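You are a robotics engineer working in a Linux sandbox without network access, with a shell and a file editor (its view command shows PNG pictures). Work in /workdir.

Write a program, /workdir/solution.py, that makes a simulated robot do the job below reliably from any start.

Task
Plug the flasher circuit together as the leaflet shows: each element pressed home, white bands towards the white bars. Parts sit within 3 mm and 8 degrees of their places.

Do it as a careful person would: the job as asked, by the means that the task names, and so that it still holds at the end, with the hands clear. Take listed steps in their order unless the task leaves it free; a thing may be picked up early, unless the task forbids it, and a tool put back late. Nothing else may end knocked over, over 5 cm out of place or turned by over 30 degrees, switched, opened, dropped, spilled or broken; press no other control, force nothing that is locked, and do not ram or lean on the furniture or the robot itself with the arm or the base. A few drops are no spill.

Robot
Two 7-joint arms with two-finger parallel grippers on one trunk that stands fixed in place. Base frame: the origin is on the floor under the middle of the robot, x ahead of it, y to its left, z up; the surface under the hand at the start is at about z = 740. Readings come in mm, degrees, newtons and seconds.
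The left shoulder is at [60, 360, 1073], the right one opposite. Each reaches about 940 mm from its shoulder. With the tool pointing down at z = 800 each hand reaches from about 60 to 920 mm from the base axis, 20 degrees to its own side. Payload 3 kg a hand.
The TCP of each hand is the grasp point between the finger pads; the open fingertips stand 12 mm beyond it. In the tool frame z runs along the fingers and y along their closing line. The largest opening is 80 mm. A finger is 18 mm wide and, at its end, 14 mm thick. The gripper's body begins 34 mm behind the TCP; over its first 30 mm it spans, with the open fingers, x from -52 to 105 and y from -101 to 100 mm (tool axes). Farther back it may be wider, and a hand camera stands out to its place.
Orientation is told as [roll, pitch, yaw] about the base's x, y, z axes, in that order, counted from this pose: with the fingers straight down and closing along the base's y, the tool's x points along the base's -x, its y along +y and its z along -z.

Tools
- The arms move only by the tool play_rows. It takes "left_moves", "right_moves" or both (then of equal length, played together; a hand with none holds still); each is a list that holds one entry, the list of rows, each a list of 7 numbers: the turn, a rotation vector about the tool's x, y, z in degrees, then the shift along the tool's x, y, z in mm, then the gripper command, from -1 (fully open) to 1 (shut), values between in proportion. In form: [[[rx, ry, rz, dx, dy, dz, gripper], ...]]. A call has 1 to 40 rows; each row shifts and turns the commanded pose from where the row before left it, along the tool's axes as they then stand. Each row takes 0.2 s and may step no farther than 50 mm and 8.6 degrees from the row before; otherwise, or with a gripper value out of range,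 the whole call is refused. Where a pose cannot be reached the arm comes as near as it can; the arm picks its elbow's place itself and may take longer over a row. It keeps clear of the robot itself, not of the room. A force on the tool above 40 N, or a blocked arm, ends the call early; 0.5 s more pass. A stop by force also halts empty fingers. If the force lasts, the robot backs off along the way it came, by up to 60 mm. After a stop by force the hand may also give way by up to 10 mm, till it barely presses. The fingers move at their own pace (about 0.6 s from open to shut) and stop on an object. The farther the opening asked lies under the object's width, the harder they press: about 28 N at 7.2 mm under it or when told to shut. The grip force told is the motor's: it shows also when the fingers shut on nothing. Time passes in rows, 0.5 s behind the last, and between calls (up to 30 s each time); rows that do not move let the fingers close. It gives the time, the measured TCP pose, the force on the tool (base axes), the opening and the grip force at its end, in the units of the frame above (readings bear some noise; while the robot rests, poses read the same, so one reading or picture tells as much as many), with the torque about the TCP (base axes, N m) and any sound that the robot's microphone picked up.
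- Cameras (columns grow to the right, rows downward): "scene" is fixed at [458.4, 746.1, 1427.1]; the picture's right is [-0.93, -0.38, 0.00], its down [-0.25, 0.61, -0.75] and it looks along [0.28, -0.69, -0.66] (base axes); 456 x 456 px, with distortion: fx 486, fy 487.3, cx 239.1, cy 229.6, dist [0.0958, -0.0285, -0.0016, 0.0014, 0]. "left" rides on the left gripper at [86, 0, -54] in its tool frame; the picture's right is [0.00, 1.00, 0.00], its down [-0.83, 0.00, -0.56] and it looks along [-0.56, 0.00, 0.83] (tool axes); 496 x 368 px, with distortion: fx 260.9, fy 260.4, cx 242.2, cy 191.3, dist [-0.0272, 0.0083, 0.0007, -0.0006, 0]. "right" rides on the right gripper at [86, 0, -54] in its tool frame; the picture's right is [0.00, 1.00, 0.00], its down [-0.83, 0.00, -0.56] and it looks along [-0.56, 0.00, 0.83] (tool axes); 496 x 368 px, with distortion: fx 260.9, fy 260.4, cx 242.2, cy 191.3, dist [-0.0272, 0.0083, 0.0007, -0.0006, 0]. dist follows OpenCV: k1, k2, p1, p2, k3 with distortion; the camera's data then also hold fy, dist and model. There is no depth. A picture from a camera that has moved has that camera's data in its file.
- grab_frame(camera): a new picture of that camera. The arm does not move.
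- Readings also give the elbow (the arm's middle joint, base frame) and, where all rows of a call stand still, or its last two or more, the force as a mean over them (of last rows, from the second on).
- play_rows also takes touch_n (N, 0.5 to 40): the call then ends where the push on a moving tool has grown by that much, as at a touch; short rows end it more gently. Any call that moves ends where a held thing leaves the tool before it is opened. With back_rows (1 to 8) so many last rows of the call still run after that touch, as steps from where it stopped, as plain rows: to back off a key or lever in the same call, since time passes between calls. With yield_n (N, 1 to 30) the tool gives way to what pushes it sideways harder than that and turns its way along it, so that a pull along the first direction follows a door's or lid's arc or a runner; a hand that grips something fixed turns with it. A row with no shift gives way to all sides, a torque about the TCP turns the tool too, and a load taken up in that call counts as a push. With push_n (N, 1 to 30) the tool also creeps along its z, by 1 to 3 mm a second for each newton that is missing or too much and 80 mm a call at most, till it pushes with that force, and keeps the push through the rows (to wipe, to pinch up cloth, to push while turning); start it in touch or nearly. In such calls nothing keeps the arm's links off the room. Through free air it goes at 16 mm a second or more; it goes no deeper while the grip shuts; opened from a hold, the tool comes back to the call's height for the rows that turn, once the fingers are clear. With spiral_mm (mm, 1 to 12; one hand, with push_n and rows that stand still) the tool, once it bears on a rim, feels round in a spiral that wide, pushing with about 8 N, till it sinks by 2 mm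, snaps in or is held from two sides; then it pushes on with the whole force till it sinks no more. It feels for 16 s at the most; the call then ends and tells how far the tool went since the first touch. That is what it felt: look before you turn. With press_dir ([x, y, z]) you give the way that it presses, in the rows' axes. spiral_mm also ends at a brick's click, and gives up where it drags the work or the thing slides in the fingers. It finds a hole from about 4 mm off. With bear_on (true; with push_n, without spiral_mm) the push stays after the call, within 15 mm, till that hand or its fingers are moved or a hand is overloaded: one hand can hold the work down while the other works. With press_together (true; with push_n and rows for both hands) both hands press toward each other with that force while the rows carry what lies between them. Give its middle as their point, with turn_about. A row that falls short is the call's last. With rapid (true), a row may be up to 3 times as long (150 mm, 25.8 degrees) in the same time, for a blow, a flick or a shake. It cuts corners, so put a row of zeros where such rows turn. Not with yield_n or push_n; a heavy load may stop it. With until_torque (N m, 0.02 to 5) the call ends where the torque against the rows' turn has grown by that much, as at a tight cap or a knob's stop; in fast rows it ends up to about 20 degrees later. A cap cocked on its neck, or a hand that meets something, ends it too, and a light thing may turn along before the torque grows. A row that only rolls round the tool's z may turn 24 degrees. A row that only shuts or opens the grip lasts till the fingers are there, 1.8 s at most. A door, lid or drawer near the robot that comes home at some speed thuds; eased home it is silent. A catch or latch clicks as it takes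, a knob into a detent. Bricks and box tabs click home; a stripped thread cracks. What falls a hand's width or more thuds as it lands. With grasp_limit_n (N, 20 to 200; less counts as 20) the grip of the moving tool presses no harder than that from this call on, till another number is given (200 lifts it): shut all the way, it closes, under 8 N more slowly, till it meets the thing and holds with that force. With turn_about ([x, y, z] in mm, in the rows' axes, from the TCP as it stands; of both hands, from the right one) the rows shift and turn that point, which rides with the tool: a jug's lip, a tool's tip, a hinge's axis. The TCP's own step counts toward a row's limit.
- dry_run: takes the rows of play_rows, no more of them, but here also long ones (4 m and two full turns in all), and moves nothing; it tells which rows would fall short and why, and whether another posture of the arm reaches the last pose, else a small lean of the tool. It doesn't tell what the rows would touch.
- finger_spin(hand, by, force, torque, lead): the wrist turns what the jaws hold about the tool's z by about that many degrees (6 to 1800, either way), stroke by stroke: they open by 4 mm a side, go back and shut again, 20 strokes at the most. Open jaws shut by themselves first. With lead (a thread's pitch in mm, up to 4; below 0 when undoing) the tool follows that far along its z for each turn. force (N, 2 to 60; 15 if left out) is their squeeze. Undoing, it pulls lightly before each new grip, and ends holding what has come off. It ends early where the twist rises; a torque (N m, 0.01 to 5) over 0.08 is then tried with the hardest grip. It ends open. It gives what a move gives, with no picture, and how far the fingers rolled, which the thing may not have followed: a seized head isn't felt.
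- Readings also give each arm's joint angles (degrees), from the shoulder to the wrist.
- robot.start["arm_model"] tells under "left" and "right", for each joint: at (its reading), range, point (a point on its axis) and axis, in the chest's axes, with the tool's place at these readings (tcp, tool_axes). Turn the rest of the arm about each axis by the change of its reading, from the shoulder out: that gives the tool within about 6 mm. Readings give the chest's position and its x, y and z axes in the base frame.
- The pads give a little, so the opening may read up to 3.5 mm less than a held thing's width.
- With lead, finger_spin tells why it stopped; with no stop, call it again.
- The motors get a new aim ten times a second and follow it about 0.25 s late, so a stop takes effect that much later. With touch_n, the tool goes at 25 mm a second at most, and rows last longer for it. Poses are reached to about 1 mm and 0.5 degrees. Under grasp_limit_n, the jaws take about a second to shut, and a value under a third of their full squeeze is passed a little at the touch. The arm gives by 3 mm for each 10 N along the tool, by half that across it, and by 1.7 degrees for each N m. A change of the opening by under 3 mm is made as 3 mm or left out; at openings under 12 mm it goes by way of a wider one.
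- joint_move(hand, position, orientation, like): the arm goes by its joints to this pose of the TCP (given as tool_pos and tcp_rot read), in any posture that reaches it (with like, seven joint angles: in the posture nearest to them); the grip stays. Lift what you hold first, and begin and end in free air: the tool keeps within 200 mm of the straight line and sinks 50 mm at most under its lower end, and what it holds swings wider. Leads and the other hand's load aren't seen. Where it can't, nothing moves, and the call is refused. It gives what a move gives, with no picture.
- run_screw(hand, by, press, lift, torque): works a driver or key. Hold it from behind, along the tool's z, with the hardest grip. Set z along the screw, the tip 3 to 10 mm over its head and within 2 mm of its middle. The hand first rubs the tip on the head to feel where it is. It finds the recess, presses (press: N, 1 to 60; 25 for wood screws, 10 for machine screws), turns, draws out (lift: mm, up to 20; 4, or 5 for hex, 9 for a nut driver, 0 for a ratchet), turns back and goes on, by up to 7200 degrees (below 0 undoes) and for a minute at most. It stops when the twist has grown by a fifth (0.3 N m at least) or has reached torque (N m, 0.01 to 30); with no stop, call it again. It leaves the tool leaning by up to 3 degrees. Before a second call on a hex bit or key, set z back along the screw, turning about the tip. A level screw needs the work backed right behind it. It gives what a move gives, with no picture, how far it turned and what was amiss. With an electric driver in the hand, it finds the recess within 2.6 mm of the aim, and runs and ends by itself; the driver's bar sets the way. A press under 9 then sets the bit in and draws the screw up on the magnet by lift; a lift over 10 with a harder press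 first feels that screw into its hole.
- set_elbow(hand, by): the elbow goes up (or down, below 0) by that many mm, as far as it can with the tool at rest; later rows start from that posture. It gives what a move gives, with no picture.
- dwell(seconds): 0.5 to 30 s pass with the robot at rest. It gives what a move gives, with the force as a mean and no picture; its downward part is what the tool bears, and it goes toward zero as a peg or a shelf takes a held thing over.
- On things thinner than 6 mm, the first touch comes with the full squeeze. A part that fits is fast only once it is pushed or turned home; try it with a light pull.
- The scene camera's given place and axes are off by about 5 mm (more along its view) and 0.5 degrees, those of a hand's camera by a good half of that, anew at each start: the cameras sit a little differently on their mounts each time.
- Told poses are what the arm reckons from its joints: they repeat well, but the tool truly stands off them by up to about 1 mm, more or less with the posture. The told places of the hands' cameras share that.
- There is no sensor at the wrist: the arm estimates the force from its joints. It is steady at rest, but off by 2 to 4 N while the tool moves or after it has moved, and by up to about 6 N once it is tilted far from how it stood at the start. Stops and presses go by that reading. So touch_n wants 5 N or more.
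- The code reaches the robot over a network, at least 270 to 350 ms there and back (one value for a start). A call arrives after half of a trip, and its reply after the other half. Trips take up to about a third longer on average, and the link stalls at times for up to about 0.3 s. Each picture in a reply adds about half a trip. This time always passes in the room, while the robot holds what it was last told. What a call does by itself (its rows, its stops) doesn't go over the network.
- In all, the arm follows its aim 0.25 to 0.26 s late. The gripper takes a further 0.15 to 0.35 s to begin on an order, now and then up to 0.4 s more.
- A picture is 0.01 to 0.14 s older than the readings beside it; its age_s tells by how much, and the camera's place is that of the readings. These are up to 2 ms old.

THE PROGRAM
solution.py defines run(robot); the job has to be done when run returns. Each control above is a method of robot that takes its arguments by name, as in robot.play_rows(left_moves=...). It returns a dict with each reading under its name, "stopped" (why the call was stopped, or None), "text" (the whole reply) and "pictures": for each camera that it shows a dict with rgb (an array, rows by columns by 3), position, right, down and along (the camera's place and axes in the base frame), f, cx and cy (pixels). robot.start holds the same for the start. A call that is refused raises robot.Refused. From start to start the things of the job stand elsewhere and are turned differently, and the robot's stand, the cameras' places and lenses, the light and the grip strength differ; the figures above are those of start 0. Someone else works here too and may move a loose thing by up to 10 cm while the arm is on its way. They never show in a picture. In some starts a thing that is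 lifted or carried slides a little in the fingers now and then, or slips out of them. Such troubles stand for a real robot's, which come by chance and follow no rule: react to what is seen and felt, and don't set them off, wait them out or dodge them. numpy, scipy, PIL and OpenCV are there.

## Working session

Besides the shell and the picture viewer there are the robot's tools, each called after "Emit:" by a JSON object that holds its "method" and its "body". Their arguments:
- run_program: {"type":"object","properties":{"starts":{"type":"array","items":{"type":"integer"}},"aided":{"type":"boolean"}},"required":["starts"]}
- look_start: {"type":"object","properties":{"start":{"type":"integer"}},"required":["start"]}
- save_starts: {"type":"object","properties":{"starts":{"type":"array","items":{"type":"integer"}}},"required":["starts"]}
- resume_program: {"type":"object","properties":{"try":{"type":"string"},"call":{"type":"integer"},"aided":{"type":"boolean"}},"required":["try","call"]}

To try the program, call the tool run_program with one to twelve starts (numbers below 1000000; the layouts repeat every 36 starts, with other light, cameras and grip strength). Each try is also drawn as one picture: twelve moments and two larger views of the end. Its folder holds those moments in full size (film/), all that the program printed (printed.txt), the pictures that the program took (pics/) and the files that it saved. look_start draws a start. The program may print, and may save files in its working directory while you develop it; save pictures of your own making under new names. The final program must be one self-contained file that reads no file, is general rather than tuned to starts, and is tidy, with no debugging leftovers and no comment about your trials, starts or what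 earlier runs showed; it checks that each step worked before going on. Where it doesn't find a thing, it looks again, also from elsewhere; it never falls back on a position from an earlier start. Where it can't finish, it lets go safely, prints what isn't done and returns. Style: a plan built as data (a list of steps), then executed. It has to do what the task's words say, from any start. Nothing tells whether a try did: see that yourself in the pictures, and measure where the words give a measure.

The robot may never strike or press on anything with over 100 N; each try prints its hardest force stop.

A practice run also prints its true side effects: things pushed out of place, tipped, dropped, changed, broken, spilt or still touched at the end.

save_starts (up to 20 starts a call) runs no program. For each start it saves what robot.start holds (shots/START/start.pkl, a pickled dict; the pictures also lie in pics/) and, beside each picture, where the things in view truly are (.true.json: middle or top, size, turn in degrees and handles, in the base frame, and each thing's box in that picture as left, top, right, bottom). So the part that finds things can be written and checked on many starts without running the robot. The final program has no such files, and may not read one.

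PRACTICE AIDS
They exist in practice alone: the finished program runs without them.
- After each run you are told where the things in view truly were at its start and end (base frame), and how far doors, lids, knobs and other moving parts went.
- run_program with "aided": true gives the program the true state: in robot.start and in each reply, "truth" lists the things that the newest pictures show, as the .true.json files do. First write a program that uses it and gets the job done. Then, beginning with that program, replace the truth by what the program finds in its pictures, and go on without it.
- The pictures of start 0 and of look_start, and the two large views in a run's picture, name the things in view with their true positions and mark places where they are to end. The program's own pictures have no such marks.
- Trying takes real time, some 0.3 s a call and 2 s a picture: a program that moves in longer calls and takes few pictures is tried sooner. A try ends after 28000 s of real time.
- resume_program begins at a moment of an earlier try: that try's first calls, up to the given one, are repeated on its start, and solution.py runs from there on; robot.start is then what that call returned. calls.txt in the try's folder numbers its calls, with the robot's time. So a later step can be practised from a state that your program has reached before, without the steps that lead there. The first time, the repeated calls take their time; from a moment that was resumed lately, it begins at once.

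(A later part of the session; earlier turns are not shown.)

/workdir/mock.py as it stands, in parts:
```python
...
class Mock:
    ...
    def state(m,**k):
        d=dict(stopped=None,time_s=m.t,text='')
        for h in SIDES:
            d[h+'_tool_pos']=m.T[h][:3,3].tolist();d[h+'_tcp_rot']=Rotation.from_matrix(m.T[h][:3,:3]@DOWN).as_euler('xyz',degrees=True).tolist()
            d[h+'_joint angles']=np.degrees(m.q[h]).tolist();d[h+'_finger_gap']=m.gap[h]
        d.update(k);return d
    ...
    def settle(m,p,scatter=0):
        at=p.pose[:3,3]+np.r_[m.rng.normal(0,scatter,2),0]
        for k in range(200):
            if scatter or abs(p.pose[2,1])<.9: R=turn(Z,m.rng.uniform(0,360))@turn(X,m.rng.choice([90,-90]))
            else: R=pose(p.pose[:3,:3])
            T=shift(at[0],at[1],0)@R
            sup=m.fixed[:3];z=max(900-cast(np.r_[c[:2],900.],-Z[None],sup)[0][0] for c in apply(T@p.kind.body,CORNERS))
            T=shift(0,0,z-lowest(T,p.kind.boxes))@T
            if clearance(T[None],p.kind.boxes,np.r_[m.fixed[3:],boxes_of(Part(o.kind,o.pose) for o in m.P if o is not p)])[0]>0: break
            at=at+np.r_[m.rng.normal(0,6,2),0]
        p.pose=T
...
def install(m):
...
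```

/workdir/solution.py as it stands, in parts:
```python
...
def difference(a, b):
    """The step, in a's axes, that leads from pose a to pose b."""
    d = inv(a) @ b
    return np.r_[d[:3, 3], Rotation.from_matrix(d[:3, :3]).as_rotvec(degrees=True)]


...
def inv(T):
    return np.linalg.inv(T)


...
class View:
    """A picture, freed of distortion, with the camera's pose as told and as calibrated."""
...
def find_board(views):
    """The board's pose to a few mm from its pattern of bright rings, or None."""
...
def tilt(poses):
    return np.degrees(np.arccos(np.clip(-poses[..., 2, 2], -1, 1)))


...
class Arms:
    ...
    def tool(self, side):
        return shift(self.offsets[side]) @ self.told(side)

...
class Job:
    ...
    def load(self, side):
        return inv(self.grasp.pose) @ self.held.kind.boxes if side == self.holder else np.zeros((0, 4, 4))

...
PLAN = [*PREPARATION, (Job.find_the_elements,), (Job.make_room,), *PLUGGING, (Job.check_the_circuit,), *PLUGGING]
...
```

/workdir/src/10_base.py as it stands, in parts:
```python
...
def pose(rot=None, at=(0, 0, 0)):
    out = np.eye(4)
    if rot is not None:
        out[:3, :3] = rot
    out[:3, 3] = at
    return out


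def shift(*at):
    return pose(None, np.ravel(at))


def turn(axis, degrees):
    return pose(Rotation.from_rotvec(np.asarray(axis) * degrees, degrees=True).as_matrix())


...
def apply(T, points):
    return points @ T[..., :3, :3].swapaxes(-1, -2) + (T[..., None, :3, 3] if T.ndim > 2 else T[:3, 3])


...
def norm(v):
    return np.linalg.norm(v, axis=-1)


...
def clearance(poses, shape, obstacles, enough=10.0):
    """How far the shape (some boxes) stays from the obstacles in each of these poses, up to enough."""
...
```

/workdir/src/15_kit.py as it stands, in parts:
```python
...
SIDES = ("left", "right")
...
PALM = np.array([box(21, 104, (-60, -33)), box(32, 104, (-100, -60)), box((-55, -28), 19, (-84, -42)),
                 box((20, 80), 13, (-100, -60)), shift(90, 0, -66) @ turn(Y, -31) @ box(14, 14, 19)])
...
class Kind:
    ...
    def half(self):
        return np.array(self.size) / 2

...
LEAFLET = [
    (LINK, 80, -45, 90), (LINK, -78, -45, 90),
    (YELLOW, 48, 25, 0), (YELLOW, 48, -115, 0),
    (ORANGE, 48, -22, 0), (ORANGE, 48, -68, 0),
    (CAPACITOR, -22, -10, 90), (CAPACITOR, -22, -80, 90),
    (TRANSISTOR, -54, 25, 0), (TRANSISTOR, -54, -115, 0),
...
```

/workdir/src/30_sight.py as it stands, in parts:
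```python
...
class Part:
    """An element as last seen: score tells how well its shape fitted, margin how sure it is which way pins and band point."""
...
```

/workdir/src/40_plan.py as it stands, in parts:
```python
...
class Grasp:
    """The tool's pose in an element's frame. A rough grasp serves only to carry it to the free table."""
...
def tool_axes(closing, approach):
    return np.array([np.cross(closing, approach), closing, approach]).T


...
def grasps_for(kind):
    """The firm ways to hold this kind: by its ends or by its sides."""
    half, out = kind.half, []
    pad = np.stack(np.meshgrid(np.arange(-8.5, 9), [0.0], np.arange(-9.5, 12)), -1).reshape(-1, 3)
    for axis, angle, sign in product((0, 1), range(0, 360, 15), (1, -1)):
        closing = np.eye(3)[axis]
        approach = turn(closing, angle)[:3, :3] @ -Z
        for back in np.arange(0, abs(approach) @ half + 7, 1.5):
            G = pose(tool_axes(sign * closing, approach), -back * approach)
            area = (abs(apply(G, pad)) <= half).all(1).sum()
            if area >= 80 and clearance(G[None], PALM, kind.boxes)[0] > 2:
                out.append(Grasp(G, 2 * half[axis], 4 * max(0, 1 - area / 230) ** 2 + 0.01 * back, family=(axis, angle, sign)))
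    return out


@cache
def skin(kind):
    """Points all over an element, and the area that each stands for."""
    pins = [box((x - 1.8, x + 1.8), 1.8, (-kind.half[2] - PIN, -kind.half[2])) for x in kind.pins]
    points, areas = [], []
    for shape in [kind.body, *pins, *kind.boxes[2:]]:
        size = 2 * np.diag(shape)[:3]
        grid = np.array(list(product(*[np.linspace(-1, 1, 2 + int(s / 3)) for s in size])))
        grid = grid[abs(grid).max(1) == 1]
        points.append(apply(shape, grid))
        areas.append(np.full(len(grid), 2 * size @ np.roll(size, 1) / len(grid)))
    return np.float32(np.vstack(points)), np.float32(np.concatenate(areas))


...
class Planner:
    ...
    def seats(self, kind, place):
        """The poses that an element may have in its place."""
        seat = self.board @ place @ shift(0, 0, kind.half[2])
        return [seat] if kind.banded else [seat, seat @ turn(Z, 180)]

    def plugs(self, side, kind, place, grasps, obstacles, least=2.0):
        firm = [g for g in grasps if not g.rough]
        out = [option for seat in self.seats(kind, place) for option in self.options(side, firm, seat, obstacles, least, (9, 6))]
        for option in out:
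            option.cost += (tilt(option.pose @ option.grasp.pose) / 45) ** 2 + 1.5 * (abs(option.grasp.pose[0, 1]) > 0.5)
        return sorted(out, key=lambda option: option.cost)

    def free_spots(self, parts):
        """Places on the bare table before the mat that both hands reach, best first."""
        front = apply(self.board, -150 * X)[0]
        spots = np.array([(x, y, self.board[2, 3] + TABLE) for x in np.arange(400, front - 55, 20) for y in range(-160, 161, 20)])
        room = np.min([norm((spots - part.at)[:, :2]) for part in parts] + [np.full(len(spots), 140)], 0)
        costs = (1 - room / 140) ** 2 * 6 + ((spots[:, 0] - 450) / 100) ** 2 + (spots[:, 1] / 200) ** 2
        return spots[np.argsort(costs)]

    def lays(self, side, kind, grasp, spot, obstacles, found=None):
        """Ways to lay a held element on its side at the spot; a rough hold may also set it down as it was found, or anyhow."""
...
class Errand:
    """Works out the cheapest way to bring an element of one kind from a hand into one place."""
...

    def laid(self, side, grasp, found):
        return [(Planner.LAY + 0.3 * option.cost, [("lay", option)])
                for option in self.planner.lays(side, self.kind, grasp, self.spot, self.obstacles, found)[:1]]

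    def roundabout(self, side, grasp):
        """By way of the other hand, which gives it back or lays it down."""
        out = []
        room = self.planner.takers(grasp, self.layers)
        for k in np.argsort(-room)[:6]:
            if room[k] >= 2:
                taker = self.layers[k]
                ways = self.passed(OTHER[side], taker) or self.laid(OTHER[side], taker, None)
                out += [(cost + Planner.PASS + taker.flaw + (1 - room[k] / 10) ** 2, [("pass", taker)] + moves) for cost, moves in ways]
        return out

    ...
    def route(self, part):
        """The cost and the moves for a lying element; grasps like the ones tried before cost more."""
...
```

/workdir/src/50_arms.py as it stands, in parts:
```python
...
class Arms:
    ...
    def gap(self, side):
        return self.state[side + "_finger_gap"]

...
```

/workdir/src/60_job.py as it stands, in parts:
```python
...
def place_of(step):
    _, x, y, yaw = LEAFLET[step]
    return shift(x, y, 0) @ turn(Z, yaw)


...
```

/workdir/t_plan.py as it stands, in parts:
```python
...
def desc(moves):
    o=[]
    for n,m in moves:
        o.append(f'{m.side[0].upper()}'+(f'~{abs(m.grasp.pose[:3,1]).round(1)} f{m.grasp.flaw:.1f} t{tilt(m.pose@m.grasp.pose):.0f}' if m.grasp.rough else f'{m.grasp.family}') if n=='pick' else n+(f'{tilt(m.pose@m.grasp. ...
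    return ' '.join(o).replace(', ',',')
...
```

```bash
cd /workdir && python - <<'EOF'
import json,glob
names={}
for s in range(36):
    seen={}
    for f in glob.glob(f'/workdir/shots/{s}/pics/*.true.json'):
        d=json.load(open(f))
        for t in (d['things'] if isinstance(d,dict) else d):
            names[t['name']]=names.get(t['name'],0)+1
            if 'element' not in t['name'] and 'supply' not in t['name']: seen[t['name'][:10]]=[v for k,v in t.items() if k in('centre','yaw','top')]
    print(s,str(seen)[:150])
print(names)
EOF
python - <<'EOF'
import sys;sys.path.insert(0,'/workdir')
from solution import *
import pickle
for s in range(36):
    st=pickle.load(open(f'/workdir/shots/{s}/start.pkl','rb'))
    B=find_board([View(p) for p in st['pictures'].values()])
    print(s,None if B is None else (B[:2,3].round(),round(np.degrees(np.arctan2(B[1,0],B[0,0])))),np.round(st['chest position']),end=' | ')
EOF
```

```text
0 {'link plug': [[595.0, -93.0, 752.0], 173.0], 'orange clu': [[700.0, -420.0, 779.0]]}
1 {'link plug': [[593.0, 99.0, 750.0], 40.0]}
2 {'link plug': [[359.0, -293.0, 746.0], 90.0]}
3 {'link plug': [[519.0, -150.0, 752.0], -168.0]}
4 {'link plug': [[451.0, -50.0, 746.0], 173.0]}
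5 {'link plug': [[544.0, -182.0, 751.0], -128.0]}
6 {'link plug': [[557.0, -269.0, 752.0], 112.0]}
7 {'link plug': [[520.0, -297.0, 752.0], 173.0]}
8 {'link plug': [[524.0, -232.0, 752.0], 39.0]}
9 {'link plug': [[428.0, -214.0, 746.0], 137.0]}
10 {'link plug': [[472.0, -155.0, 746.0], 179.0]}
11 {'link plug': [[538.0, 188.0, 750.0], -21.0]}
12 {'link plug': [[570.0, -131.0, 752.0], -175.0]}
13 {'link plug': [[547.0, -221.0, 752.0], 20.0]}
14 {'link plug': [[496.0, -162.0, 752.0], 57.0]}
15 {'link plug': [[451.0, 31.0, 746.0], 113.0]}
16 {'link plug': [[493.0, 8.0, 747.0], -98.0]}
17 {'link plug': [[433.0, -58.0, 746.0], 82.0]}
18 {'link plug': [[561.0, -69.0, 752.0], -75.0]}
19 {'link plug': [[467.0, -178.0, 746.0], 112.0]}
20 {'link plug': [[514.0, -136.0, 746.0], 170.0]}
21 {'link plug': [[449.0, -14.0, 746.0], -87.0]}
22 {'link plug': [[515.0, -275.0, 752.0], -89.0]}
23 {'link plug': [[600.0, -292.0, 763.0], -75.0]}
24 {'link plug': [[497.0, 38.0, 752.0], 61.0]}
25 {'link plug': [[512.0, -195.0, 752.0], 20.0]}
26 {'link plug': [[512.0, -340.0, 752.0], -122.0]}
27 {'link plug': [[532.0, -23.0, 752.0], -83.0]}
28 {'link plug': [[484.0, -93.0, 748.0], 53.0]}
29 {'link plug': [[543.0, -21.0, 750.0], 23.0]}
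30 {'link plug': [[499.0, 72.0, 752.0], -61.0]}
31 {'link plug': [[577.0, -99.0, 752.0], -75.0]}
32 {'link plug': [[502.0, -18.0, 752.0], 25.0]}
33 {'link plug': [[496.0, -188.0, 746.0], -30.0]}
34 {'link plug': [[496.0, -235.0, 748.0], -94.0]}
35 {'link plug': [[540.0, -170.0, 752.0], -93.0]}
{'supply block': 108, 'fuse element': 108, 'key element': 108, 'diode element': 108, 'small resistor element': 216, 'large resistor element': 216, 'green lamp element': 108, 'capacitor element': 216, 'transistor element': 216, 'link plug': 216, 'orange club t-shirt': 3, 'red lamp element': 105}
0 (array([698.,  74.]), 0) [   0.    0. 1073.] | 1 (array([752., -24.]), 0) [   0.    0. 1073.] | 2 (array([648., -22.]), 0) [  -0.   -0. 1073.] | 3 (array([648.,  26.]), 0) [   0.   -0. 1073.] | 4 (array([648.,  26.]), 0) [   0.    0. 1073.] | 5 (array([694.,  80.]), 0) [   0.   -0. 1073.] | 6 (array([650., -20.]), 0) [   0.   -0. 1073.] | 7 (array([650.,  26.]), 0) [   0.   -0. 1073.] | 8 (array([650.,  72.]), 0) [   0.    0. 1073.] | 9 (array([648., -74.]), 0) [  -0.    0. 1073.] | 10 (array([652., -26.]), 0) [   0.    0. 1073.] | 11 (array([702., 132.]), 0) [   0.    0. 1073.] | 12 (array([698., -74.]), 0) [   0.   -0. 1073.] | 13 (array([648.,  28.]), 0) [  -0.   -0. 1073.] | 14 (array([648., -24.]), 0) [  -0.    0. 1073.] | 15 (array([652., -72.]), 0) [  -0.    0. 1073.] | 16 (array([650.,  28.]), 0) [  -0.    0. 1073.] | 17 (array([650.,  26.]), 0) [  -0.    0. 1073.] | 18 (array([694., 120.]), 0) [  -0.   -0. 1073.] | 19 (array([646.,  72.]), 0) [  -0.   -0. 1073.] | 20 (array([698.,  76.]), 0) [   0.    0. 1073.] | 21 (array([646., -76.]), 0) [  -0.   -0. 1073.] | 22 (array([652., -22.]), 0) [   0.   -0. 1073.] | 23 (array([698., -24.]), 0) [   0.   -0. 1073.] | 24 (array([646.,  24.]),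 0) [   0.    0. 1073.] | 25 (array([648.,  24.]), 0) [  -0.    0. 1073.] | 26 (array([652., -78.]), 0) [  -0.    0. 1073.] | 27 (array([650.,  26.]), 0) [   0.    0. 1073.] | 28 (array([650.,  28.]), 0) [   0.    0. 1073.] | 29 (array([702.,  28.]), 0) [   0.   -0. 1073.] | 30 (array([648.,  74.]), 0) [   0.   -0. 1073.] | 31 (array([698.,  80.]), 0) [  -0.   -0. 1073.] | 32 (array([650.,  24.]), 0) [  -0.   -0. 1073.] | 33 (array([698.,  76.]), 0) [  -0.    0. 1073.] | 34 (array([650.,  76.]), 0) [   0.    0. 1073.] | 35 (array([650.,  72.]), 0) [  -0.   -0. 1073.] | 
```

```bash
cd /workdir && cat > t.py <<'EOF'
from t_plan import *
pl0,P=load(1)
boards=[(750,-25),(700,-75),(700,-25),(700,25),(700,75),(700,125),(650,-75),(650,75)]
Planner.LAY=30
for b in boards[int(sys.argv[1])::2]:
    pl=Planner(pl0.chains,shift(*b,770));spot=pl.free_spots([])[0];o=[]
    for step in range(16):
        kind,x,y,yaw=LEAFLET[step];built=[Part(LEAFLET[k][0],pl.seats(LEAFLET[k][0],place_of(k))[0]) for k in range(step)]
        e=Errand(pl,kind,place_of(step),built)
        T=shift(spot+kind.half[1]*Z)@turn(Z,90)@turn(X,90)
        c,m=e.route(Part(kind,T));o.append(f'{c:.1f}'+''.join(n[1] for n,_ in m[1:]))
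        if c>6: print('   ',step,kind.name,desc(m),[(h,[(x.grasp.family,round(x.cost,1),round(float(norm(x.grasp.pose[:3,3])),1)) for x in e.plugs[h][:6]]) for h in SIDES])
    print(b,' '.join(o),flush=True)
EOF
export OMP_NUM_THREADS=1; python t.py 0 > m1.txt & python t.py 1 > m2.txt; wait; cat m1.txt m2.txt | sed 's/np.float64//g' | cut -c1-420
```

```text
    0 link L(0,270,-1) lay [('left', [((0, 45, 1), (5.0), 12.0), ((0, 315, -1), (5.0), 12.0)]), ('right', [((1, 330, -1), (1.6), 12.0), ((1, 30, 1), (1.6), 12.0), ((1, 30, -1), (1.6), 12.0), ((1, 330, 1), (1.6), 12.0), ((0, 345, 1), (2.4), 9.0), ((0, 15, -1), (2.4), 9.0)])]
(750, -25) 30.6a 3.6al 3.0al 2.7al 3.0al 2.7al 2.7al 2.7al 2.7al 2.7al 2.7al 2.7al 5.2al 2.8al 2.8al 2.7al
(700, -25) 3.6al 3.6al 2.7al 2.7al 2.7al 2.7al 2.7al 2.7al 2.7al 2.7al 2.7al 2.7al 2.7al 2.7al 2.8al 2.7al
(700, 75) 3.9al 3.6al 2.7al 2.7al 2.7al 2.7al 2.7al 2.7al 2.7al 2.7al 2.7al 2.7al 2.7al 2.7al 2.8al 2.7al
(650, -75) 3.6al 3.6al 2.7al 2.7al 2.7al 2.7al 2.7al 2.7al 2.7al 2.7al 2.7al 2.7al 2.7al 2.7al 2.8al 2.7al
(700, -75) 3.6al 3.6al 2.7al 2.7al 2.7al 2.7al 2.7al 2.7al 2.7al 2.7al 2.7al 2.7al 3.1al 2.7al 2.8al 2.7al
(700, 25) 4.1al 3.6al 2.7al 2.7al 2.7al 2.7al 2.7al 2.7al 2.7al 2.7al 2.7al 2.7al 2.7al 2.7al 2.8al 2.7al
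(700, 125) 3.6al 3.6al 2.7al 2.7al 2.7al 2.7al 2.7al 2.7al 2.7al 2.7al 2.7al 2.7al 2.7al 2.7al 2.8al 2.7al
(650, 75) 3.6al 3.6al 2.7al 2.7al 2.7al 2.7al 2.7al 2.7al 2.7al 2.7al 2.7al 2.7al 2.7al 2.7al 2.8al 2.7al
```

```bash
cd /workdir && python - <<'EOF'
p='/workdir/src/40_plan.py';s=open(p).read()
s=s.replace("""        for back in np.arange(0, abs(approach) @ half + 7, 1.5):
            G = pose(tool_axes(sign * closing, approach), -back * approach)
""","""        middle = -0.6 * axis * approach * half * Z
        for back in np.arange(0, abs(approach) @ half + 7, 1.5):
            G = pose(tool_axes(sign * closing, approach), middle - back * approach)
""")
open(p,'w').write(s)
EOF
export OMP_NUM_THREADS=1; python t.py 0 > m1.txt & python t.py 1 > m2.txt; wait; cat m1.txt m2.txt | sed 's/np.float64//g' | cut -c1-420; python t_plan.py 0 1 2 3 4 5 10 11 | cut -c1-70 > m1.txt & python t_plan.py 13 14 15 19 25 30 31 34 | cut -c1-70 > m2.txt; wait; cat m1.txt m2.txt
```

```text
(750, -25) 5.8al 3.9al 2.9al 2.6al 2.9al 2.7al 2.6al 2.6al 2.6al 2.6al 2.6al 2.6al 5.8al 2.7al 2.8al 2.6al
(700, -25) 3.9al 3.9al 2.6al 2.6al 2.6al 2.6al 2.6al 2.6al 2.6al 2.6al 2.6al 2.6al 2.7al 2.6al 2.8al 2.6al
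(700, 75) 4.2al 3.9al 2.6al 2.6al 2.6al 2.6al 2.6al 2.6al 2.6al 2.6al 2.6al 2.6al 2.6al 2.6al 2.8al 2.6al
(650, -75) 3.9al 3.9al 2.6al 2.6al 2.6al 2.6al 2.6al 2.6al 2.6al 2.6al 2.6al 2.6al 2.6al 2.6al 2.8al 2.6al
(700, -75) 3.9al 3.9al 2.6al 2.6al 2.6al 2.6al 2.6al 2.6al 2.6al 2.6al 2.6al 2.6al 3.0al 2.6al 2.8al 2.6al
(700, 25) 4.3al 3.9al 2.6al 2.6al 2.6al 2.6al 2.6al 2.6al 2.6al 2.6al 2.6al 2.6al 2.6al 2.6al 2.8al 2.6al
(700, 125) 3.9al 3.9al 2.6al 2.6al 2.6al 2.6al 2.6al 2.6al 2.6al 2.6al 2.6al 2.6al 2.6al 2.6al 2.8al 2.6al
(650, 75) 3.9al 3.9al 2.6al 2.6al 2.6al 2.6al 2.6al 2.6al 2.6al 2.6al 2.6al 2.6al 2.6al 2.6al 2.8al 2.6al
0 14s {'lay': 9, 'plug': 3, 'pass-plug': 4} link[152.  33.] 11.5 L~[0.
1 13s {'lay': 9, 'plug': 3, 'pass-plug': 4} link[-18. 313.] 10.2 L~[1.
2 11s {'lay': 8, 'pass-plug': 2, 'plug': 6} link[-285. -267.] 9.5 R~[1
3 13s {'lay': 9, 'plug': 4, 'pass-plug': 3} orange[ -42. -243.] 10.3 R
4 13s {'plug': 1, 'lay': 9, 'pass-plug': 6} orange[130. 170.] 11.7 L~[
5 11s {'pass-plug': 3, 'lay': 9, 'plug': 4} orange[ 162. -326.] 9.0 R~
10 11s {'lay': 10, 'pass-plug': 3, 'plug': 3} link[-177. -123.] 10.5 R
11 14s {'lay': 7, 'plug': 6, 'pass-plug': 3} link[-21. 311.] 11.9 L~[0
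13 17s {'lay': 9, 'pass-plug': 4, 'plug': 2} link[-101. -252.] 9.6 R~[
14 10s {'lay': 12, 'pass-plug': 2, 'plug': 2} yellow[  21. -228.] 10.1
15 11s {'lay': 10, 'plug': 2, 'pass-plug': 4} link[174. 232.] 10.7 L~[
19 11s {'pass-plug': 5, 'lay': 7, 'plug': 4} capaci[ 144. -130.] 10.1 
25 9s {'lay': 7, 'pass-plug': 4, 'plug': 5} link[-135. -226.] 9.4 R~[1
30 14s {'pass-plug': 5, 'lay': 11} link[149.  -6.] 11.3 L~[0. 0. 1.] f
31 13s {'lay': 11, 'pass-plug': 3, 'plug': 2} link[-129. -175.] 10.7 L
34 13s {'lay': 11, 'plug': 3, 'pass-plug': 2} link[ 75. 240.] 10.1 L~[
```

```bash
cd /workdir && python - <<'EOF'
p='/workdir/src/40_plan.py';s=open(p).read()
old=s[s.index("    for axis, angle, sign in product((0, 1), range(0, 360, 15), (1, -1)):"):s.index("@cache\ndef skin")]
new='''    ways = [*product((0, 1), range(0, 360, 15), (1, -1), [0]), *product([1], (15, 30, 330, 345), (1, -1), [4.5])]
    for axis, angle, sign, height in ways:
        closing = np.eye(3)[axis]
        approach = turn(closing, angle)[:3, :3] @ -Z
        for back in np.arange(0, abs(approach) @ half + 7, 1.5):
            G = pose(tool_axes(sign * closing, approach), height * Z - back * approach)
            area = (abs(apply(G, pad)) <= half).all(1).sum()
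            if area >= 80 and clearance(G[None], PALM, kind.boxes)[0] > 2:
                flaw = 4 * max(0, 1 - area / 230) ** 2 + 0.01 * back
                out.append(Grasp(G, 2 * half[axis], flaw, family=(axis, angle, sign, height)))
    return out


'''
s=s.replace(old,new)
old=s[s.index("    def laid(self, side, grasp, found):"):s.index("    def roundabout")]
new='''    def laid(self, side, grasp, found):
        """By way of the free table, which is of little use to what already lies flat there."""
        idle = found is not None and abs(found[2, 1]) > 0.99 and norm(found[:3, 3] - self.spot) < 25 and not grasp.rough
        return [(Planner.LAY + 0.3 * option.cost + 4 * idle, [("lay", option)])
                for option in self.planner.lays(side, self.kind, grasp, self.spot, self.obstacles, found)[:1]]

'''
s=s.replace(old,new)
open(p,'w').write(s)
p='/workdir/mock.py';s=open(p).read()
s=s.replace("else: R=pose(p.pose[:3,:3])","else: R=turn(Z,np.degrees(np.arctan2(p.pose[1,0],p.pose[0,0])))@turn(X,90*np.sign(p.pose[2,1]))")
open(p,'w').write(s)
EOF
export OMP_NUM_THREADS=1; python t.py 0 > m1.txt & python t.py 1 > m2.txt; wait; cat m1.txt m2.txt | sed 's/np.float64//g' | cut -c1-420; python t_plan.py 0 1 2 3 4 5 10 11 | cut -c1-70 > m1.txt & python t_plan.py 13 14 15 19 25 30 31 34 | cut -c1-70 > m2.txt; wait; cat m1.txt m2.txt
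```

```text
(750, -25) 5.8al 3.6al 3.0al 2.7al 3.0al 2.7al 2.7al 2.7al 2.7al 2.7al 2.7al 2.7al 5.2al 2.8al 2.8al 2.7al
(700, -25) 3.6al 3.6al 2.7al 2.7al 2.7al 2.7al 2.7al 2.7al 2.7al 2.7al 2.7al 2.7al 2.7al 2.7al 2.8al 2.7al
(700, 75) 3.9al 3.6al 2.7al 2.7al 2.7al 2.7al 2.7al 2.7al 2.7al 2.7al 2.7al 2.7al 2.7al 2.7al 2.8al 2.7al
(650, -75) 3.6al 3.6al 2.7al 2.7al 2.7al 2.7al 2.7al 2.7al 2.7al 2.7al 2.7al 2.7al 2.7al 2.7al 2.8al 2.7al
(700, -75) 3.6al 3.6al 2.7al 2.7al 2.7al 2.7al 2.7al 2.7al 2.7al 2.7al 2.7al 2.7al 3.0al 2.7al 2.8al 2.7al
(700, 25) 4.1al 3.6al 2.7al 2.7al 2.7al 2.7al 2.7al 2.7al 2.7al 2.7al 2.7al 2.7al 2.7al 2.7al 2.8al 2.7al
(700, 125) 3.6al 3.6al 2.7al 2.7al 2.7al 2.7al 2.7al 2.7al 2.7al 2.7al 2.7al 2.7al 2.7al 2.7al 2.8al 2.7al
(650, 75) 3.6al 3.6al 2.7al 2.7al 2.7al 2.7al 2.7al 2.7al 2.7al 2.7al 2.7al 2.7al 2.7al 2.7al 2.8al 2.7al
0 15s {'pass-plug': 5, 'lay': 8, 'plug': 3} link[152.  33.] 11.5 L~[0.
1 13s {'lay': 9, 'plug': 3, 'pass-plug': 4} link[-18. 313.] 10.2 L~[1.
2 11s {'pass-plug': 4, 'lay': 6, 'plug': 6} link[-285. -267.] 9.5 R~[1
3 15s {'pass-plug': 4, 'lay': 8, 'plug': 3, 'pass-pass-plug': 1} orang
4 15s {'plug': 1, 'pass-plug': 7, 'lay': 8} orange[130. 170.] 11.7 L~[
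5 17s {'pass-plug': 4, 'plug': 4, 'lay': 8} orange[ 162. -326.] 9.0 R~
10 13s {'lay': 10, 'pass-plug': 3, 'plug': 3} link[-177. -123.] 10.5 R
11 16s {'lay': 7, 'plug': 6, 'pass-plug': 3} link[-21. 311.] 11.9 L~[0
13 16s {'lay': 9, 'pass-plug': 4, 'plug': 2} link[-101. -252.] 9.6 R~[
14 12s {'pass-plug': 3, 'lay': 11, 'plug': 2} yellow[  21. -228.] 10.1
15 12s {'pass-plug': 5, 'lay': 9, 'plug': 2} link[174. 232.] 10.7 L~[0
19 12s {'pass-plug': 6, 'plug': 4, 'lay': 6} capaci[ 144. -130.] 10.1 
25 11s {'lay': 5, 'pass-plug': 6, 'plug': 5} link[-135. -226.] 9.4 R~[
30 15s {'pass-plug': 7, 'lay': 9} link[149.  -6.] 11.3 L~[0. 0. 1.] f3
31 17s {'lay': 10, 'pass-plug': 4, 'plug': 2} link[-129. -175.] 10.7 L
34 15s {'lay': 11, 'plug': 3, 'pass-plug': 2} link[ 75. 240.] 10.1 L~[
```

```bash
cd /workdir && cat rec.py && cat > devhook.py <<'EOF'


# ---- dev hook
import pickle as _pk, time as _tm, traceback as _tb
_log = open("log.txt", "w"); _rec = open("log.pkl", "wb"); _J = {}; _t0 = _tm.time()
np.set_printoptions(precision=1, suppress=True, linewidth=200)
def _now():
    return _J["job"].arms.state.get("time_s", 0) if "job" in _J else 0
def print(*a):
    _log.write(f"{_now():7.1f} " + " ".join(map(str, a)) + "\n"); _log.flush()
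def _dump(*a):
    _pk.dump((_now(),) + a, _rec); _rec.flush()
def _rel(p):
    return apply(inv(_J["job"].board), p)
def _wrap(owner, name, after=None, before=None):
    f = getattr(owner, name) if owner is not None else globals()[name]
    def g(*a, **k):
        if before: before(*a, **k)
        r = f(*a, **k)
        if after: after(r, *a, **k)
        return r
    g.__name__ = name
    if owner is None: globals()[name] = g
    else: setattr(owner, name, g)
class _Cap(BaseException): pass
_n = [0]
def _look(v, arms, side):
    _n[0] += 1; v.id = _n[0]; v.side = side
    cv2.imwrite(f"view{v.id:04d}.png", v.rgb[:, :, ::-1])
    _dump("view", v.id, {k: x for k, x in vars(v).items() if k != "rgb"})
    if _now() > 3600: raise _Cap()
_wrap(Arms, "look", _look)
_wrap(Job, "__init__", lambda r, job, robot: _J.update(job=job))
_wrap(Job, "calibrate_cameras", lambda r, job: (_dump("cal", job.board, job.arms.mounts, job.arms.offsets, [(v.id, v.tool, v.camera) for v in job.views]), print("board", job.board[:3, 3], job.arms.offsets)))
_S = [0]
def _fit(r, views, kind, centre, board, others, known=None):
    _dump("fit", [v.id for v in views], kind.name, centre, others, known, r.pose, r.score, r.margin)
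    if not _S[0]: print(f"      fit {kind.name} v{[v.id for v in views]} {_rel(r.at)} s{r.score:.2f} m{r.margin:.2f}")
_wrap(None, "fit", _fit)
def _search(r, views, board, wanted, known):
    _S[0] = 0
    print("    search", len(wanted), "->", [(p.kind.name[:5], _rel(p.at).round().tolist(), round(float(p.score), 2), round(float(p.margin), 2)) for p in r])
_wrap(None, "search", _search, lambda *a: _S.__setitem__(0, 1))
def _refit(r, views, part, axes, slack, board, others):
    _dump("refit", [v.id for v in views], part.kind.name, part.pose, axes, slack, others, r.pose, r.score, r.margin)
    who = _tb.extract_stack()[-3].name
    print(f"      refit/{who} {part.kind.name} v{[v.id for v in views]} d{difference(part.pose, r.pose)} s{r.score:.2f} m{r.margin:.2f}")
_wrap(None, "refit", _refit)
def _play(r, arms, side, steps, **o):
    st = arms.state
    if "push_n" in o: print("      press", o["push_n"], o["spiral_mm"], "heard", st.get("heard"), "|", r, "| z", round(arms.tool(side)[2, 3], 1), np.array(st[side + "_wrist_force"]))
    elif r or st.get("heard"): print("      play", side, "stopped:", r, "heard", st.get("heard"), np.array(st[side + "_wrist_force"]), _rel(arms.tool(side)[:3, 3]) if _J["job"].board is not None else "")
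_wrap(Arms, "play", _play)
_wrap(Arms, "swing", lambda r, arms, *a: (print("      swing", r, arms.state.get("heard")) if not r or arms.state.get("heard") else None))
_wrap(Arms, "grip", lambda r, arms, side, opening: print(f"      shut {side} {r}") if not opening else None)
_wrap(Job, "pick", None, lambda job, part, o: print(f"    pick {_rel(part.at)} up{part.pose[2, :3].round(1)} {o.grasp.family} w{o.grasp.width:.1f} open{o.opening:.0f} rough={o.grasp.rough} cost{o.cost:.1f} tilt{tilt(part.pose @ o.grasp.pose):.0f}"))
_wrap(Job, "hand_over", None, lambda job, g: print(f"    pass {g.family}"))
_wrap(Job, "lay", None, lambda job, o: print(f"    lay {_rel(o.pose[:3, 3])} up{o.pose[2, :3].round(1)}"))
_wrap(Job, "plug", None, lambda job, o, step: print(f"    plug step {step} tilt{tilt(o.pose @ job.grasp.pose):.0f} cost{o.cost:.1f}"))
_wrap(Job, "find_seat", lambda r, job, view, step, seat: print("      seat off", difference(seat, r)))
_wrap(Job, "press", lambda r, job, tool, sp: print("      ->", r, "off", (job.arms.tool(job.holder) - tool)[:3, 3]))
for _name in ("survey", "comb", "recover", "put_down", "examine"):
    _wrap(Job, _name, None, lambda *a, _name=_name: print("    " + _name))
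_run = run
def run(robot):
    import builtins
    try:
        _run(robot)
    except _Cap:
        print("CAP")
    except Exception:
        print(_tb.format_exc())
    print("END wall", round(_tm.time() - _t0), "cpu", round(_tm.process_time()))
    builtins.print("=" * 1900)
EOF
cat > build.py <<'EOF'
import glob,sys
text=''.join(open(f).read() for f in sorted(glob.glob('/workdir/src/*.py')))
open('/workdir/solution.py','w').write(text+(open('/workdir/devhook.py').read() if 'dev' in sys.argv else ''))
EOF
python build.py dev; mkdir -p /tmp/mk && cd /tmp/mk && cat > t.py <<'EOF'
import sys;sys.path.insert(0,'/workdir')
import mock
from mock import *
m=Mock(1,5,0.05,0.01)
fit0=None
install(m)
vi=S.View.__init__
def v2(v,p): vi(v,p);v.rgb=np.zeros((4,4,3),np.uint8)
S.View.__init__=v2
S._wrap(None,'fit',S._fit);S._wrap(None,'refit',S._refit);S._wrap(None,'search',S._search)
S.PLAN[:]=S.PLAN[:7]+S.PLAN[20:21]
S.run(m)
EOF
OMP_NUM_THREADS=1 python t.py | cut -c1-100; tail -50 log.txt | cut -c1-170
```

```text
from dev import *
import json
def shots(run):
    "(time, side, file) of each grab"
    calls=[l.split() for l in open(f'/workdir/runs/{run}/calls.txt') if 'grab_frame' in l]
    fs=sorted(glob.glob(f'/workdir/runs/{run}/pics/*png'),key=lambda f:int(f.split('/')[-1].split('_')[0]))
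    return [(float(c[1]),f.split('_')[-1][:-4],f) for c,f in zip(calls,fs[len(fs)-len(calls):])]
def getview(s,side,f,gap=40.):
    B,M,A=pickle.load(open(sorted(glob.glob(f'/workdir/runs/*_start{s}/cal.pkl'))[-1],'rb'));st=pickle.load(open(f'/workdir/shots/{s}/start.pkl','rb'))
    p=json.load(open(f[:-3]+'json'));p['rgb']=cv2.imread(f)[:,:,::-1];v=View(p)
    off=View(st['pictures'][side]).camera[:3,3]-(tool_pose(st[side+'_tool_pos'],st[side+'_tcp_rot'])@MOUNT)[:3,3]
    v.tool=shift(A[side]-off)@v.camera@inv(MOUNT);v.camera=v.tool@M[side];v.hands=v.tool@fingers(gap);even_out(v,B);return v,B
====================================================================================================
  421.9       refit/pick link v[64] d[ 0.3 -0.1  0.1 -0.1  0.1 -0.5] s0.80 m0.50
  425.3       shut left 30.48270339000176
  427.2     pass (1, 0, 1, 0)
  438.8       refit/check_hold link v[65, 66] d[-0.  -0.2 -0.2 -0.9 -0.1  0.5] s0.80 m0.50
  443.7       shut right 11.569958767738695
  449.8     plug step 1 tilt0 cost0.1
  456.8     [460] ** moved orange resistor to [-45.   79.6   9. ]
  460.3       refit/check_hold link v[67] d[-0.   0.1 -0.2  1.   0.3  0.6] s0.80 m0.50
  460.3       seat off [-0.  0. -0.  0.  0.  0.]
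  469.8 Traceback (most recent call last):
  File "/workdir/solution.py", line 1891, in run
    _run(robot)
    ~~~~^^^^^^^
  File "/workdir/solution.py", line 1819, in run
    if not carry_out(job, *entry) and (entry in PREPARATION or job.held is not None):
           ~~~~~~~~~^^^^^^^^^^^^^
  File "/workdir/solution.py", line 1809, in carry_out
    action(job, *arguments)
    ~~~~~~^^^^^^^^^^^^^^^^^
  File "/workdir/solution.py", line 1772, in place
    self.attempt(part, errand, moves, step)
    ~~~~~~~~~~~~^^^^^^^^^^^^^^^^^^^^^^^^^^^
  File "/workdir/solution.py", line 1685, in attempt
    self.carry(errand, step)
    ~~~~~~~~~~^^^^^^^^^^^^^^
  File "/workdir/solution.py", line 1640, in carry
    actions[move](how)
    ~~~~~~~~~~~~~^^^^^
  File "/workdir/solution.py", line 1634, in <lambda>
    actions = {"pass": self.hand_over, "lay": self.lay, "plug": lambda option: self.plug(option, step)}
                                                                               ~~~~~~~~~^^^^^^^^^^^^^^
  File "/workdir/solution.py", line 1842, in g
    r = f(*a, **k)
  File "/workdir/solution.py", line 1624, in plug
    if self.press(tool, spiral):
       ~~~~~~~~~~^^^^^^^^^^^^^^
  File "/workdir/solution.py", line 1842, in g
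    r = f(*a, **k)
  File "/workdir/solution.py", line 1603, in press
    arms.play(side, np.zeros((3, 6)), push_n=force, spiral_mm=width, press_dir=(-tool[2, :3]).tolist())
    ~~~~~~~~~^^^^^^^^^^^^^^^^^^^^^^^^^^^^^^^^^^^^^^^^^^^^^^^^^^^^^^^^^^^^^^^^^^^^^^^^^^^^^^^^^^^^^^^^^^
  File "/workdir/solution.py", line 1843, in g
    if after: after(r, *a, **k)
              ~~~~~^^^^^^^^^^^^
  File "/workdir/solution.py", line 1874, in _play
    if "push_n" in o: print("      press", o["push_n"], o["spiral_mm"], "heard", st.get("heard"), "|", r, "| z", round(arms.tool(side)[2, 3], 1), np.array(st[side + "_wri
                                                                                                                                                           ~~^^^^^^^^^^^^^
KeyError: 'right_wrist_force'

  469.8 END wall 45 cpu 45
```

```bash
cd /workdir && python - <<'EOF'
p='/workdir/devhook.py';s=open(p).read()
s=s.replace("""    cv2.imwrite(f"view{v.id:04d}.png", v.rgb[:, :, ::-1])
    _dump("view", v.id, {k: x for k, x in vars(v).items() if k != "rgb"})""","""    _dump("view", v.id, {k: x for k, x in vars(v).items() if k != "rgb"}, cv2.imencode(".png", v.rgb)[1].tobytes())""")
open(p,'w').write(s)
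p='/workdir/mock.py';s=open(p).read()
s=s.replace("d[h+'_finger_gap']=m.gap[h]","d[h+'_finger_gap']=m.gap[h];d[h+'_wrist_force']=[0,0,0]")
open(p,'w').write(s)
EOF
python build.py dev; cd /tmp/mk; OMP_NUM_THREADS=1 python t.py | cut -c1-100; tail -12 log.txt | cut -c1-170; cd /workdir; python build.py;  export OMP_NUM_THREADS=1; (timeout 450 python mock.py 0.06 0.015 3 13 14 25 > m1.txt 2>&1 &); timeout 450 python mock.py 0.06 0.015 4 30 34 11 > m2.txt 2>&1; sleep 20; grep -v "hand: pick" m1.txt m2.txt | grep -v "\*\* \(slide\|drop\|moved\|no seat\)" | cut -c1-200 | grep -v "left the tool\|not in the fingers"
```

```text
====================================================================================================
  481.0       shut right 17.598804282152287
  481.0     [483] ** slide yellow resistor
  482.7     plug step 2 tilt15 cost0.4
  489.7       refit/check_hold yellow resistor v[70] d[ 0.1 -0.2  1.4  0.5 -1.  -0.5] s0.80 m0.50
  489.7       seat off [ 0. -0.  0.  0.  0. -0.]
  499.2       press 22 3 heard snap | None | z 786.4 [0 0 0]
  499.2       -> True off [-0.  -0.  -0.2]
  501.8       refit/sits yellow resistor v[71] d[ 0.1  0.   0.2 -0.2  0.5 -0.1] s0.80 m0.50
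  535.6       refit/sits link v[76, 72, 75, 73, 77] d[-0.2  0.3  0.  -0.1  0.6 -0.2] s0.80 m0.50
  535.6       refit/sits yellow resistor v[75, 76, 72, 73, 74] d[-0.1  0.2 -0.4  0.1  0.1  0.1] s0.80 m0.50
  539.7 Not done: link at (80, -45), yellow resistor at (48, -115), orange resistor at (48, -22), orange resistor at (48, -68), capacitor at (-22, -10), capacitor at (-22
  539.7 END wall 48 cpu 49
m1.txt:===== 13 15
m1.txt:  the link does not lie as expected
m1.txt:Step place failed: no link is to be seen
m1.txt:    [1264] ** COLLISION left transistor -11.4
m1.txt:Step place failed: no supply is to be seen
m1.txt:Step place failed: no link is to be seen
m1.txt:Step place failed: no supply is to be seen
m1.txt:Not done: link at (-78, -45), supply at (-14, 112)
m1.txt:RESULT 13: 14/16 robot 3383s cpu 114s bad ['COLLISION left transistor -11.4']
m1.txt:===== 14 16
m1.txt:  the green lamp does not go home
m1.txt:  the supply does not lie as expected
m1.txt:  the diode does not lie as expected
m1.txt:All elements are plugged in.
m1.txt:RESULT 14: 16/16 robot 2249s cpu 80s bad []
m1.txt:===== 25 16
m2.txt:===== 30 16
m2.txt:  the diode does not lie as expected
m2.txt:All elements are plugged in.
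m2.txt:RESULT 30: 16/16 robot 1833s cpu 83s bad []
m2.txt:===== 34 16
m2.txt:  the fuse does not lie as expected
m2.txt:  the diode does not lie as expected
m2.txt:All elements are plugged in.
m2.txt:RESULT 34: 16/16 robot 1622s cpu 63s bad []
m2.txt:===== 11 16
m2.txt:    [665] ** row falls short left
m2.txt:    [666] ** row falls short left
m2.txt:  the transistor does not lie as expected
m2.txt:  the red lamp does not lie as expected
m2.txt:  the key does not lie as expected
m2.txt:  the fuse does not go home
m2.txt:  the diode does not lie as expected
m2.txt:All elements are plugged in.
m2.txt:RESULT 11: 16/16 robot 1491s cpu 66s bad ['row falls short left', 'row falls short left']
```

```bash
cd /workdir; sleep 30; grep -n "moved\|=====\|Step\|COLL\|expected\|RESULT" m1.txt | cut -c1-150; tail -5 m1.txt; python -c "
import pickle;print([n for n,T in pickle.load(open('parts13.pkl','rb'))])"; grep -B6 -A3 "falls short" m2.txt | head -30
```

```text
1:===== 13 15
2:    [60] ** moved diode to [  27.2 -300.3  -15. ]
3:    [160] ** moved orange resistor to [110.6 227.7 -15. ]
4:    [313] ** moved orange resistor to [  82.7 -305.6  -15. ]
5:    [381] ** moved link to [   1.1 -249.6  -18. ]
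7:  the link does not lie as expected
12:    [764] ** moved capacitor to [ -7.9 239.4 -15. ]
13:Step place failed: no link is to be seen
15:    [1039] ** moved red lamp to [-149.4  -98.9  -15. ]
20:    [1224] ** moved transistor to [ 68.1 232.1 -15. ]
22:    [1264] ** COLLISION left transistor -11.4
35:    [1587] ** moved red lamp to [-165.5  -73.5  -15. ]
45:    [1961] ** moved supply to [ -5.2 353.6 -16. ]
52:    [2136] ** moved supply to [ 56.5 454.8 -16. ]
53:    [2147] ** moved supply to [144.8 483.5 -16. ]
57:Step place failed: no supply is to be seen
60:Step place failed: no link is to be seen
61:    [3085] ** moved supply to [145.3 503.6 -16. ]
62:    [3202] ** moved supply to [131.3 460.9 -16. ]
63:Step place failed: no supply is to be seen
65:RESULT 13: 14/16 robot 3383s cpu 114s bad ['COLLISION left transistor -11.4']
66:===== 14 16
67:    [124] ** moved transistor to [108.2 -11.1   9. ]
71:    [281] ** moved fuse to [ -12.  -168.4  -15. ]
105:    [1120] ** moved key to [-142.4  116.   -15. ]
111:    [1300] ** moved diode to [ -17.6 -397.8  -21. ]
128:    [1680] ** moved supply to [ 69.2 321.2 -10. ]
131:  the supply does not lie as expected
140:  the diode does not lie as expected
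141:    [2101] ** moved diode to [   2.3 -319.5  -15. ]
144:RESULT 14: 16/16 robot 2249s cpu 80s bad []
145:===== 25 16
169:    [875] ** moved red lamp to [-107.3 -166.5  -15. ]
171:  the red lamp does not lie as expected
185:RESULT 25: 16/16 robot 1337s cpu 61s bad []
    [1209] ** no seat
  diode, right hand: pick, lay
  diode, left hand: pick, pass, plug
All elements are plugged in.
RESULT 25: 16/16 robot 1337s cpu 61s bad []
['red lamp', 'green lamp', 'diode', 'supply', 'transistor', 'transistor', 'orange resistor', 'orange resistor', 'capacitor', 'capacitor', 'yellow resistor', 'yellow resistor', 'key', 'fuse', 'link']
  orange resistor, right hand: pick, pass, plug
  capacitor, left hand: pick, pass, plug
    [590] ** drop capacitor at [-47.3 -35.8   9. ]
  the right arm was stopped on its way: the held thing left the tool
  capacitor, right hand: pick, pass, plug
  capacitor, left hand: pick, lay
    [665] ** row falls short left
    [666] ** row falls short left
  capacitor, left hand: pick, pass, plug
  transistor, left hand: pick, plug
    [760] ** no seat
--
  the diode does not lie as expected
  diode, right hand: pick, lay
  diode, right hand: pick, pass, plug
    [1430] ** slide diode
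    [1440] ** no seat
All elements are plugged in.
RESULT 11: 16/16 robot 1491s cpu 66s bad ['row falls short left', 'row falls short left']
```

```bash
cd /workdir; pkill -f mock.py; python build.py dev; rm -rf src_018; cp -r src src_018
```

```text
(no output)
```

Emit:
{"method": "run_program", "body": {"starts": [42,43,44,45,48,52,53,54,56,57,58,59]}}

```text
start 42: the program ran to its end; ended at 1570 s after 712 calls; force stops 0; side effects: none; picture: runs/018_start42/film.png
truly, at the start (base frame, mm): supply block middle [753.0, 278.0, 762.0], turned -93.0 degrees; fuse element middle [654.0, -216.0, 766.0], turned 153.0 degrees; key element middle [575.0, 286.0, 755.0], turned -165.0 degrees; diode element middle [649.0, -351.0, 755.0], turned 89.0 degrees; small resistor element middle [491.0, 209.0, 753.0], turned -180.0 degrees; small resistor element middle [714.0, -196.0, 755.0], turned 94.0 degrees; large resistor element middle [694.0, 175.0, 765.0], turned -90.0 degrees; large resistor element middle [598.0, -362.0, 755.0], turned -102.0 degrees; red lamp element middle [420.0, -81.0, 749.0], turned -95.0 degrees; green lamp element middle [621.0, 137.0, 755.0], turned -51.0 degrees; capacitor element middle [644.0, 242.0, 767.0], turned 134.0 degrees; capacitor element middle [782.0, -18.0, 755.0], turned 94.0 degrees; transistor element middle [814.0, -347.0, 755.0], turned -5.0 degrees; transistor element middle [768.0, 175.0, 766.0], turned -90.0 degrees; link plug middle [817.0, 297.0, 752.0], turned -50.0 degrees; link plug middle [557.0, -269.0, 752.0], turned 112.0 degrees
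truly, at the end (base frame, mm): supply block middle [635.0, 86.0, 774.0], turned -90.0 degrees; fuse element middle [697.0, 86.0, 775.0], turned -90.0 degrees; key element middle [727.0, 44.0, 776.0], turned 90.0 degrees; diode element middle [571.0, 44.0, 775.0], turned -90.0 degrees; small resistor element middle [697.0, -1.0, 775.0], turned 91.0 degrees; small resistor element middle [697.0, -141.0, 775.0], turned 90.0 degrees; large resistor element middle [697.0, -48.0, 775.0], turned -90.0 degrees; large resistor element middle [697.0, -94.0, 775.0], turned 90.0 degrees; red lamp element middle [651.0, -1.0, 778.0], turned -90.0 degrees; green lamp element middle [651.0, -141.0, 778.0], turned -89.0 degrees; capacitor element middle [627.0, -36.0, 777.0], turned 90.0 degrees; capacitor element middle [627.0, -106.0, 777.0], turned 90.0 degrees; transistor element middle [595.0, -141.0, 776.0], turned -90.0 degrees; transistor element middle [595.0, -1.0, 776.0], turned -90.0 degrees; link plug middle [729.0, -71.0, 773.0], turned -90.0 degrees; link plug middle [571.0, -71.0, 773.0], turned -89.0 degrees
====================================================================================================================================================================================================================================================================================================================================================================================================================================================================================================================================================================================================================================================================================================================================================================================================================================================================================================================================================================================================================================================================================================================================================================================================================================================================================================================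========================================================================================================================================================================================================================================================================================================================================================================================================================================================================================================================================================================================================================================================

start 43: the program ran to its end; ended at 3610 s after 1662 calls; force stops 1, the hardest at 40 N; side effects: fl green is still touched; picture: runs/018_start43/film.png
truly, at the start (base frame, mm): supply block middle [778.0, 293.0, 764.0], turned 139.0 degrees; fuse element middle [626.0, -175.0, 766.0], turned 90.0 degrees; key element middle [584.0, 268.0, 755.0], turned 78.0 degrees; diode element middle [755.0, -242.0, 765.0], turned 45.0 degrees; small resistor element middle [410.0, 151.0, 749.0], turned -72.0 degrees; small resistor element middle [713.0, -206.0, 755.0], turned 107.0 degrees; large resistor element middle [694.0, 225.0, 765.0], turned -90.0 degrees; large resistor element middle [730.0, -303.0, 755.0], turned -119.0 degrees; red lamp element middle [544.0, -217.0, 755.0], turned 33.0 degrees; green lamp element middle [626.0, 225.0, 768.0], turned -90.0 degrees; capacitor element middle [651.0, 334.0, 755.0], turned 106.0 degrees; capacitor element middle [768.0, -175.0, 767.0], turned 0.0 degrees; transistor element middle [661.0, -299.0, 755.0], turned -130.0 degrees; transistor element middle [789.0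, 147.0, 755.0], turned 62.0 degrees; link plug middle [642.0, 264.0, 752.0], turned 99.0 degrees; link plug middle [520.0, -297.0, 752.0], turned 173.0 degrees
truly, at the end (base frame, mm): supply block middle [778.0, 293.0, 764.0], turned 139.0 degrees; fuse element middle [626.0, -175.0, 766.0], turned 90.0 degrees; key element middle [585.0, 268.0, 755.0], turned 78.0 degrees; diode element middle [755.0, -242.0, 765.0], turned 45.0 degrees; small resistor element middle [515.0, 0.0, 774.0], turned 73.0 degrees; small resistor element middle [476.0, -134.0, 774.0], turned 74.0 degrees; large resistor element middle [502.0, -45.0, 774.0], turned -106.0 degrees; large resistor element middle [489.0, -89.0, 774.0], turned -106.0 degrees; red lamp element middle [414.0, 120.0, 774.0], turned 168.0 degrees; green lamp element middle [460.0, 0.0, 860.0], turned 73.0 degrees; capacitor element middle [649.0, -56.0, 755.0], turned -88.0 degrees; capacitor element middle [438.0, -14.0, 774.0], turned 74.0 degrees; transistor element middle [437.0, -97.0, 785.0], turned -113.0 degrees; transistor element middle [437.0, -60.0, 776.0], turned 168.0 degrees; link plug middle [375.0, -32.0, 767.0], turned -106.0 degrees; link plug middle [526.0, -76.0, 773.0], turned 74.0 degrees
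============================================================================================================================================================================================================================================================================================================================================================================================================================================================================================================================================================================================================================================================================================================================================================================================================================================================================================================================================================================================================================================================================================================================================================================================================================================================================================================================================================================================================================================================================================================================================================================================================================================================================================================================================================================================================================================================================================================================================================================

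start 44: the program ran to its end; ended at 1434 s after 655 calls; force stops 0; side effects: none; picture: runs/018_start44/film.png
truly, at the start (base frame, mm): supply block middle [768.0, 350.0, 764.0], turned -90.0 degrees; fuse element middle [626.0, -125.0, 766.0], turned 90.0 degrees; key element middle [514.0, 55.0, 755.0], turned 162.0 degrees; diode element middle [746.0, -200.0, 765.0], turned 176.0 degrees; small resistor element middle [488.0, 167.0, 753.0], turned 180.0 degrees; small resistor element middle [712.0, -88.0, 755.0], turned 95.0 degrees; large resistor element middle [694.0, 275.0, 765.0], turned -90.0 degrees; large resistor element middle [782.0, -263.0, 755.0], turned -83.0 degrees; red lamp element middle [445.0, 67.0, 749.0], turned 19.0 degrees; green lamp element middle [604.0, 243.0, 755.0], turned -159.0 degrees; capacitor element middle [798.0, 412.0, 755.0], turned -134.0 degrees; capacitor element middle [794.0, -7.0, 755.0], turned 175.0 degrees; transistor element middle [663.0, -237.0, 755.0], turned 79.0 degrees; transistor element middle [762.0, 294.0, 765.0], turned 48.0 degrees; link plug middle [654.0, 385.0, 752.0], turned -131.0 degrees; link plug middle [524.0, -232.0, 752.0], turned 39.0 degrees
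truly, at the end (base frame, mm): supply block middle [636.0, 187.0, 774.0], turned -90.0 degrees; fuse element middle [698.0, 187.0, 775.0], turned -90.0 degrees; key element middle [727.0, 145.0, 776.0], turned 90.0 degrees; diode element middle [571.0, 145.0, 775.0], turned -90.0 degrees; small resistor element middle [697.0, 100.0, 775.0], turned 90.0 degrees; small resistor element middle [697.0, -40.0, 775.0], turned 90.0 degrees; large resistor element middle [697.0, 53.0, 775.0], turned 90.0 degrees; large resistor element middle [697.0, 7.0, 775.0], turned -90.0 degrees; red lamp element middle [651.0, 100.0, 778.0], turned -90.0 degrees; green lamp element middle [651.0, -40.0, 778.0], turned -90.0 degrees; capacitor element middle [627.0, 65.0, 777.0], turned -90.0 degrees; capacitor element middle [627.0, -5.0, 777.0], turned 90.0 degrees; transistor element middle [595.0, -40.0, 776.0], turned -90.0 degrees; transistor element middle [595.0, 100.0, 776.0], turned -90.0 degrees; link plug middle [571.0, 30.0, 773.0], turned 90.0 degrees; link plug middle [729.0, 30.0, 773.0], turned 90.0 degrees
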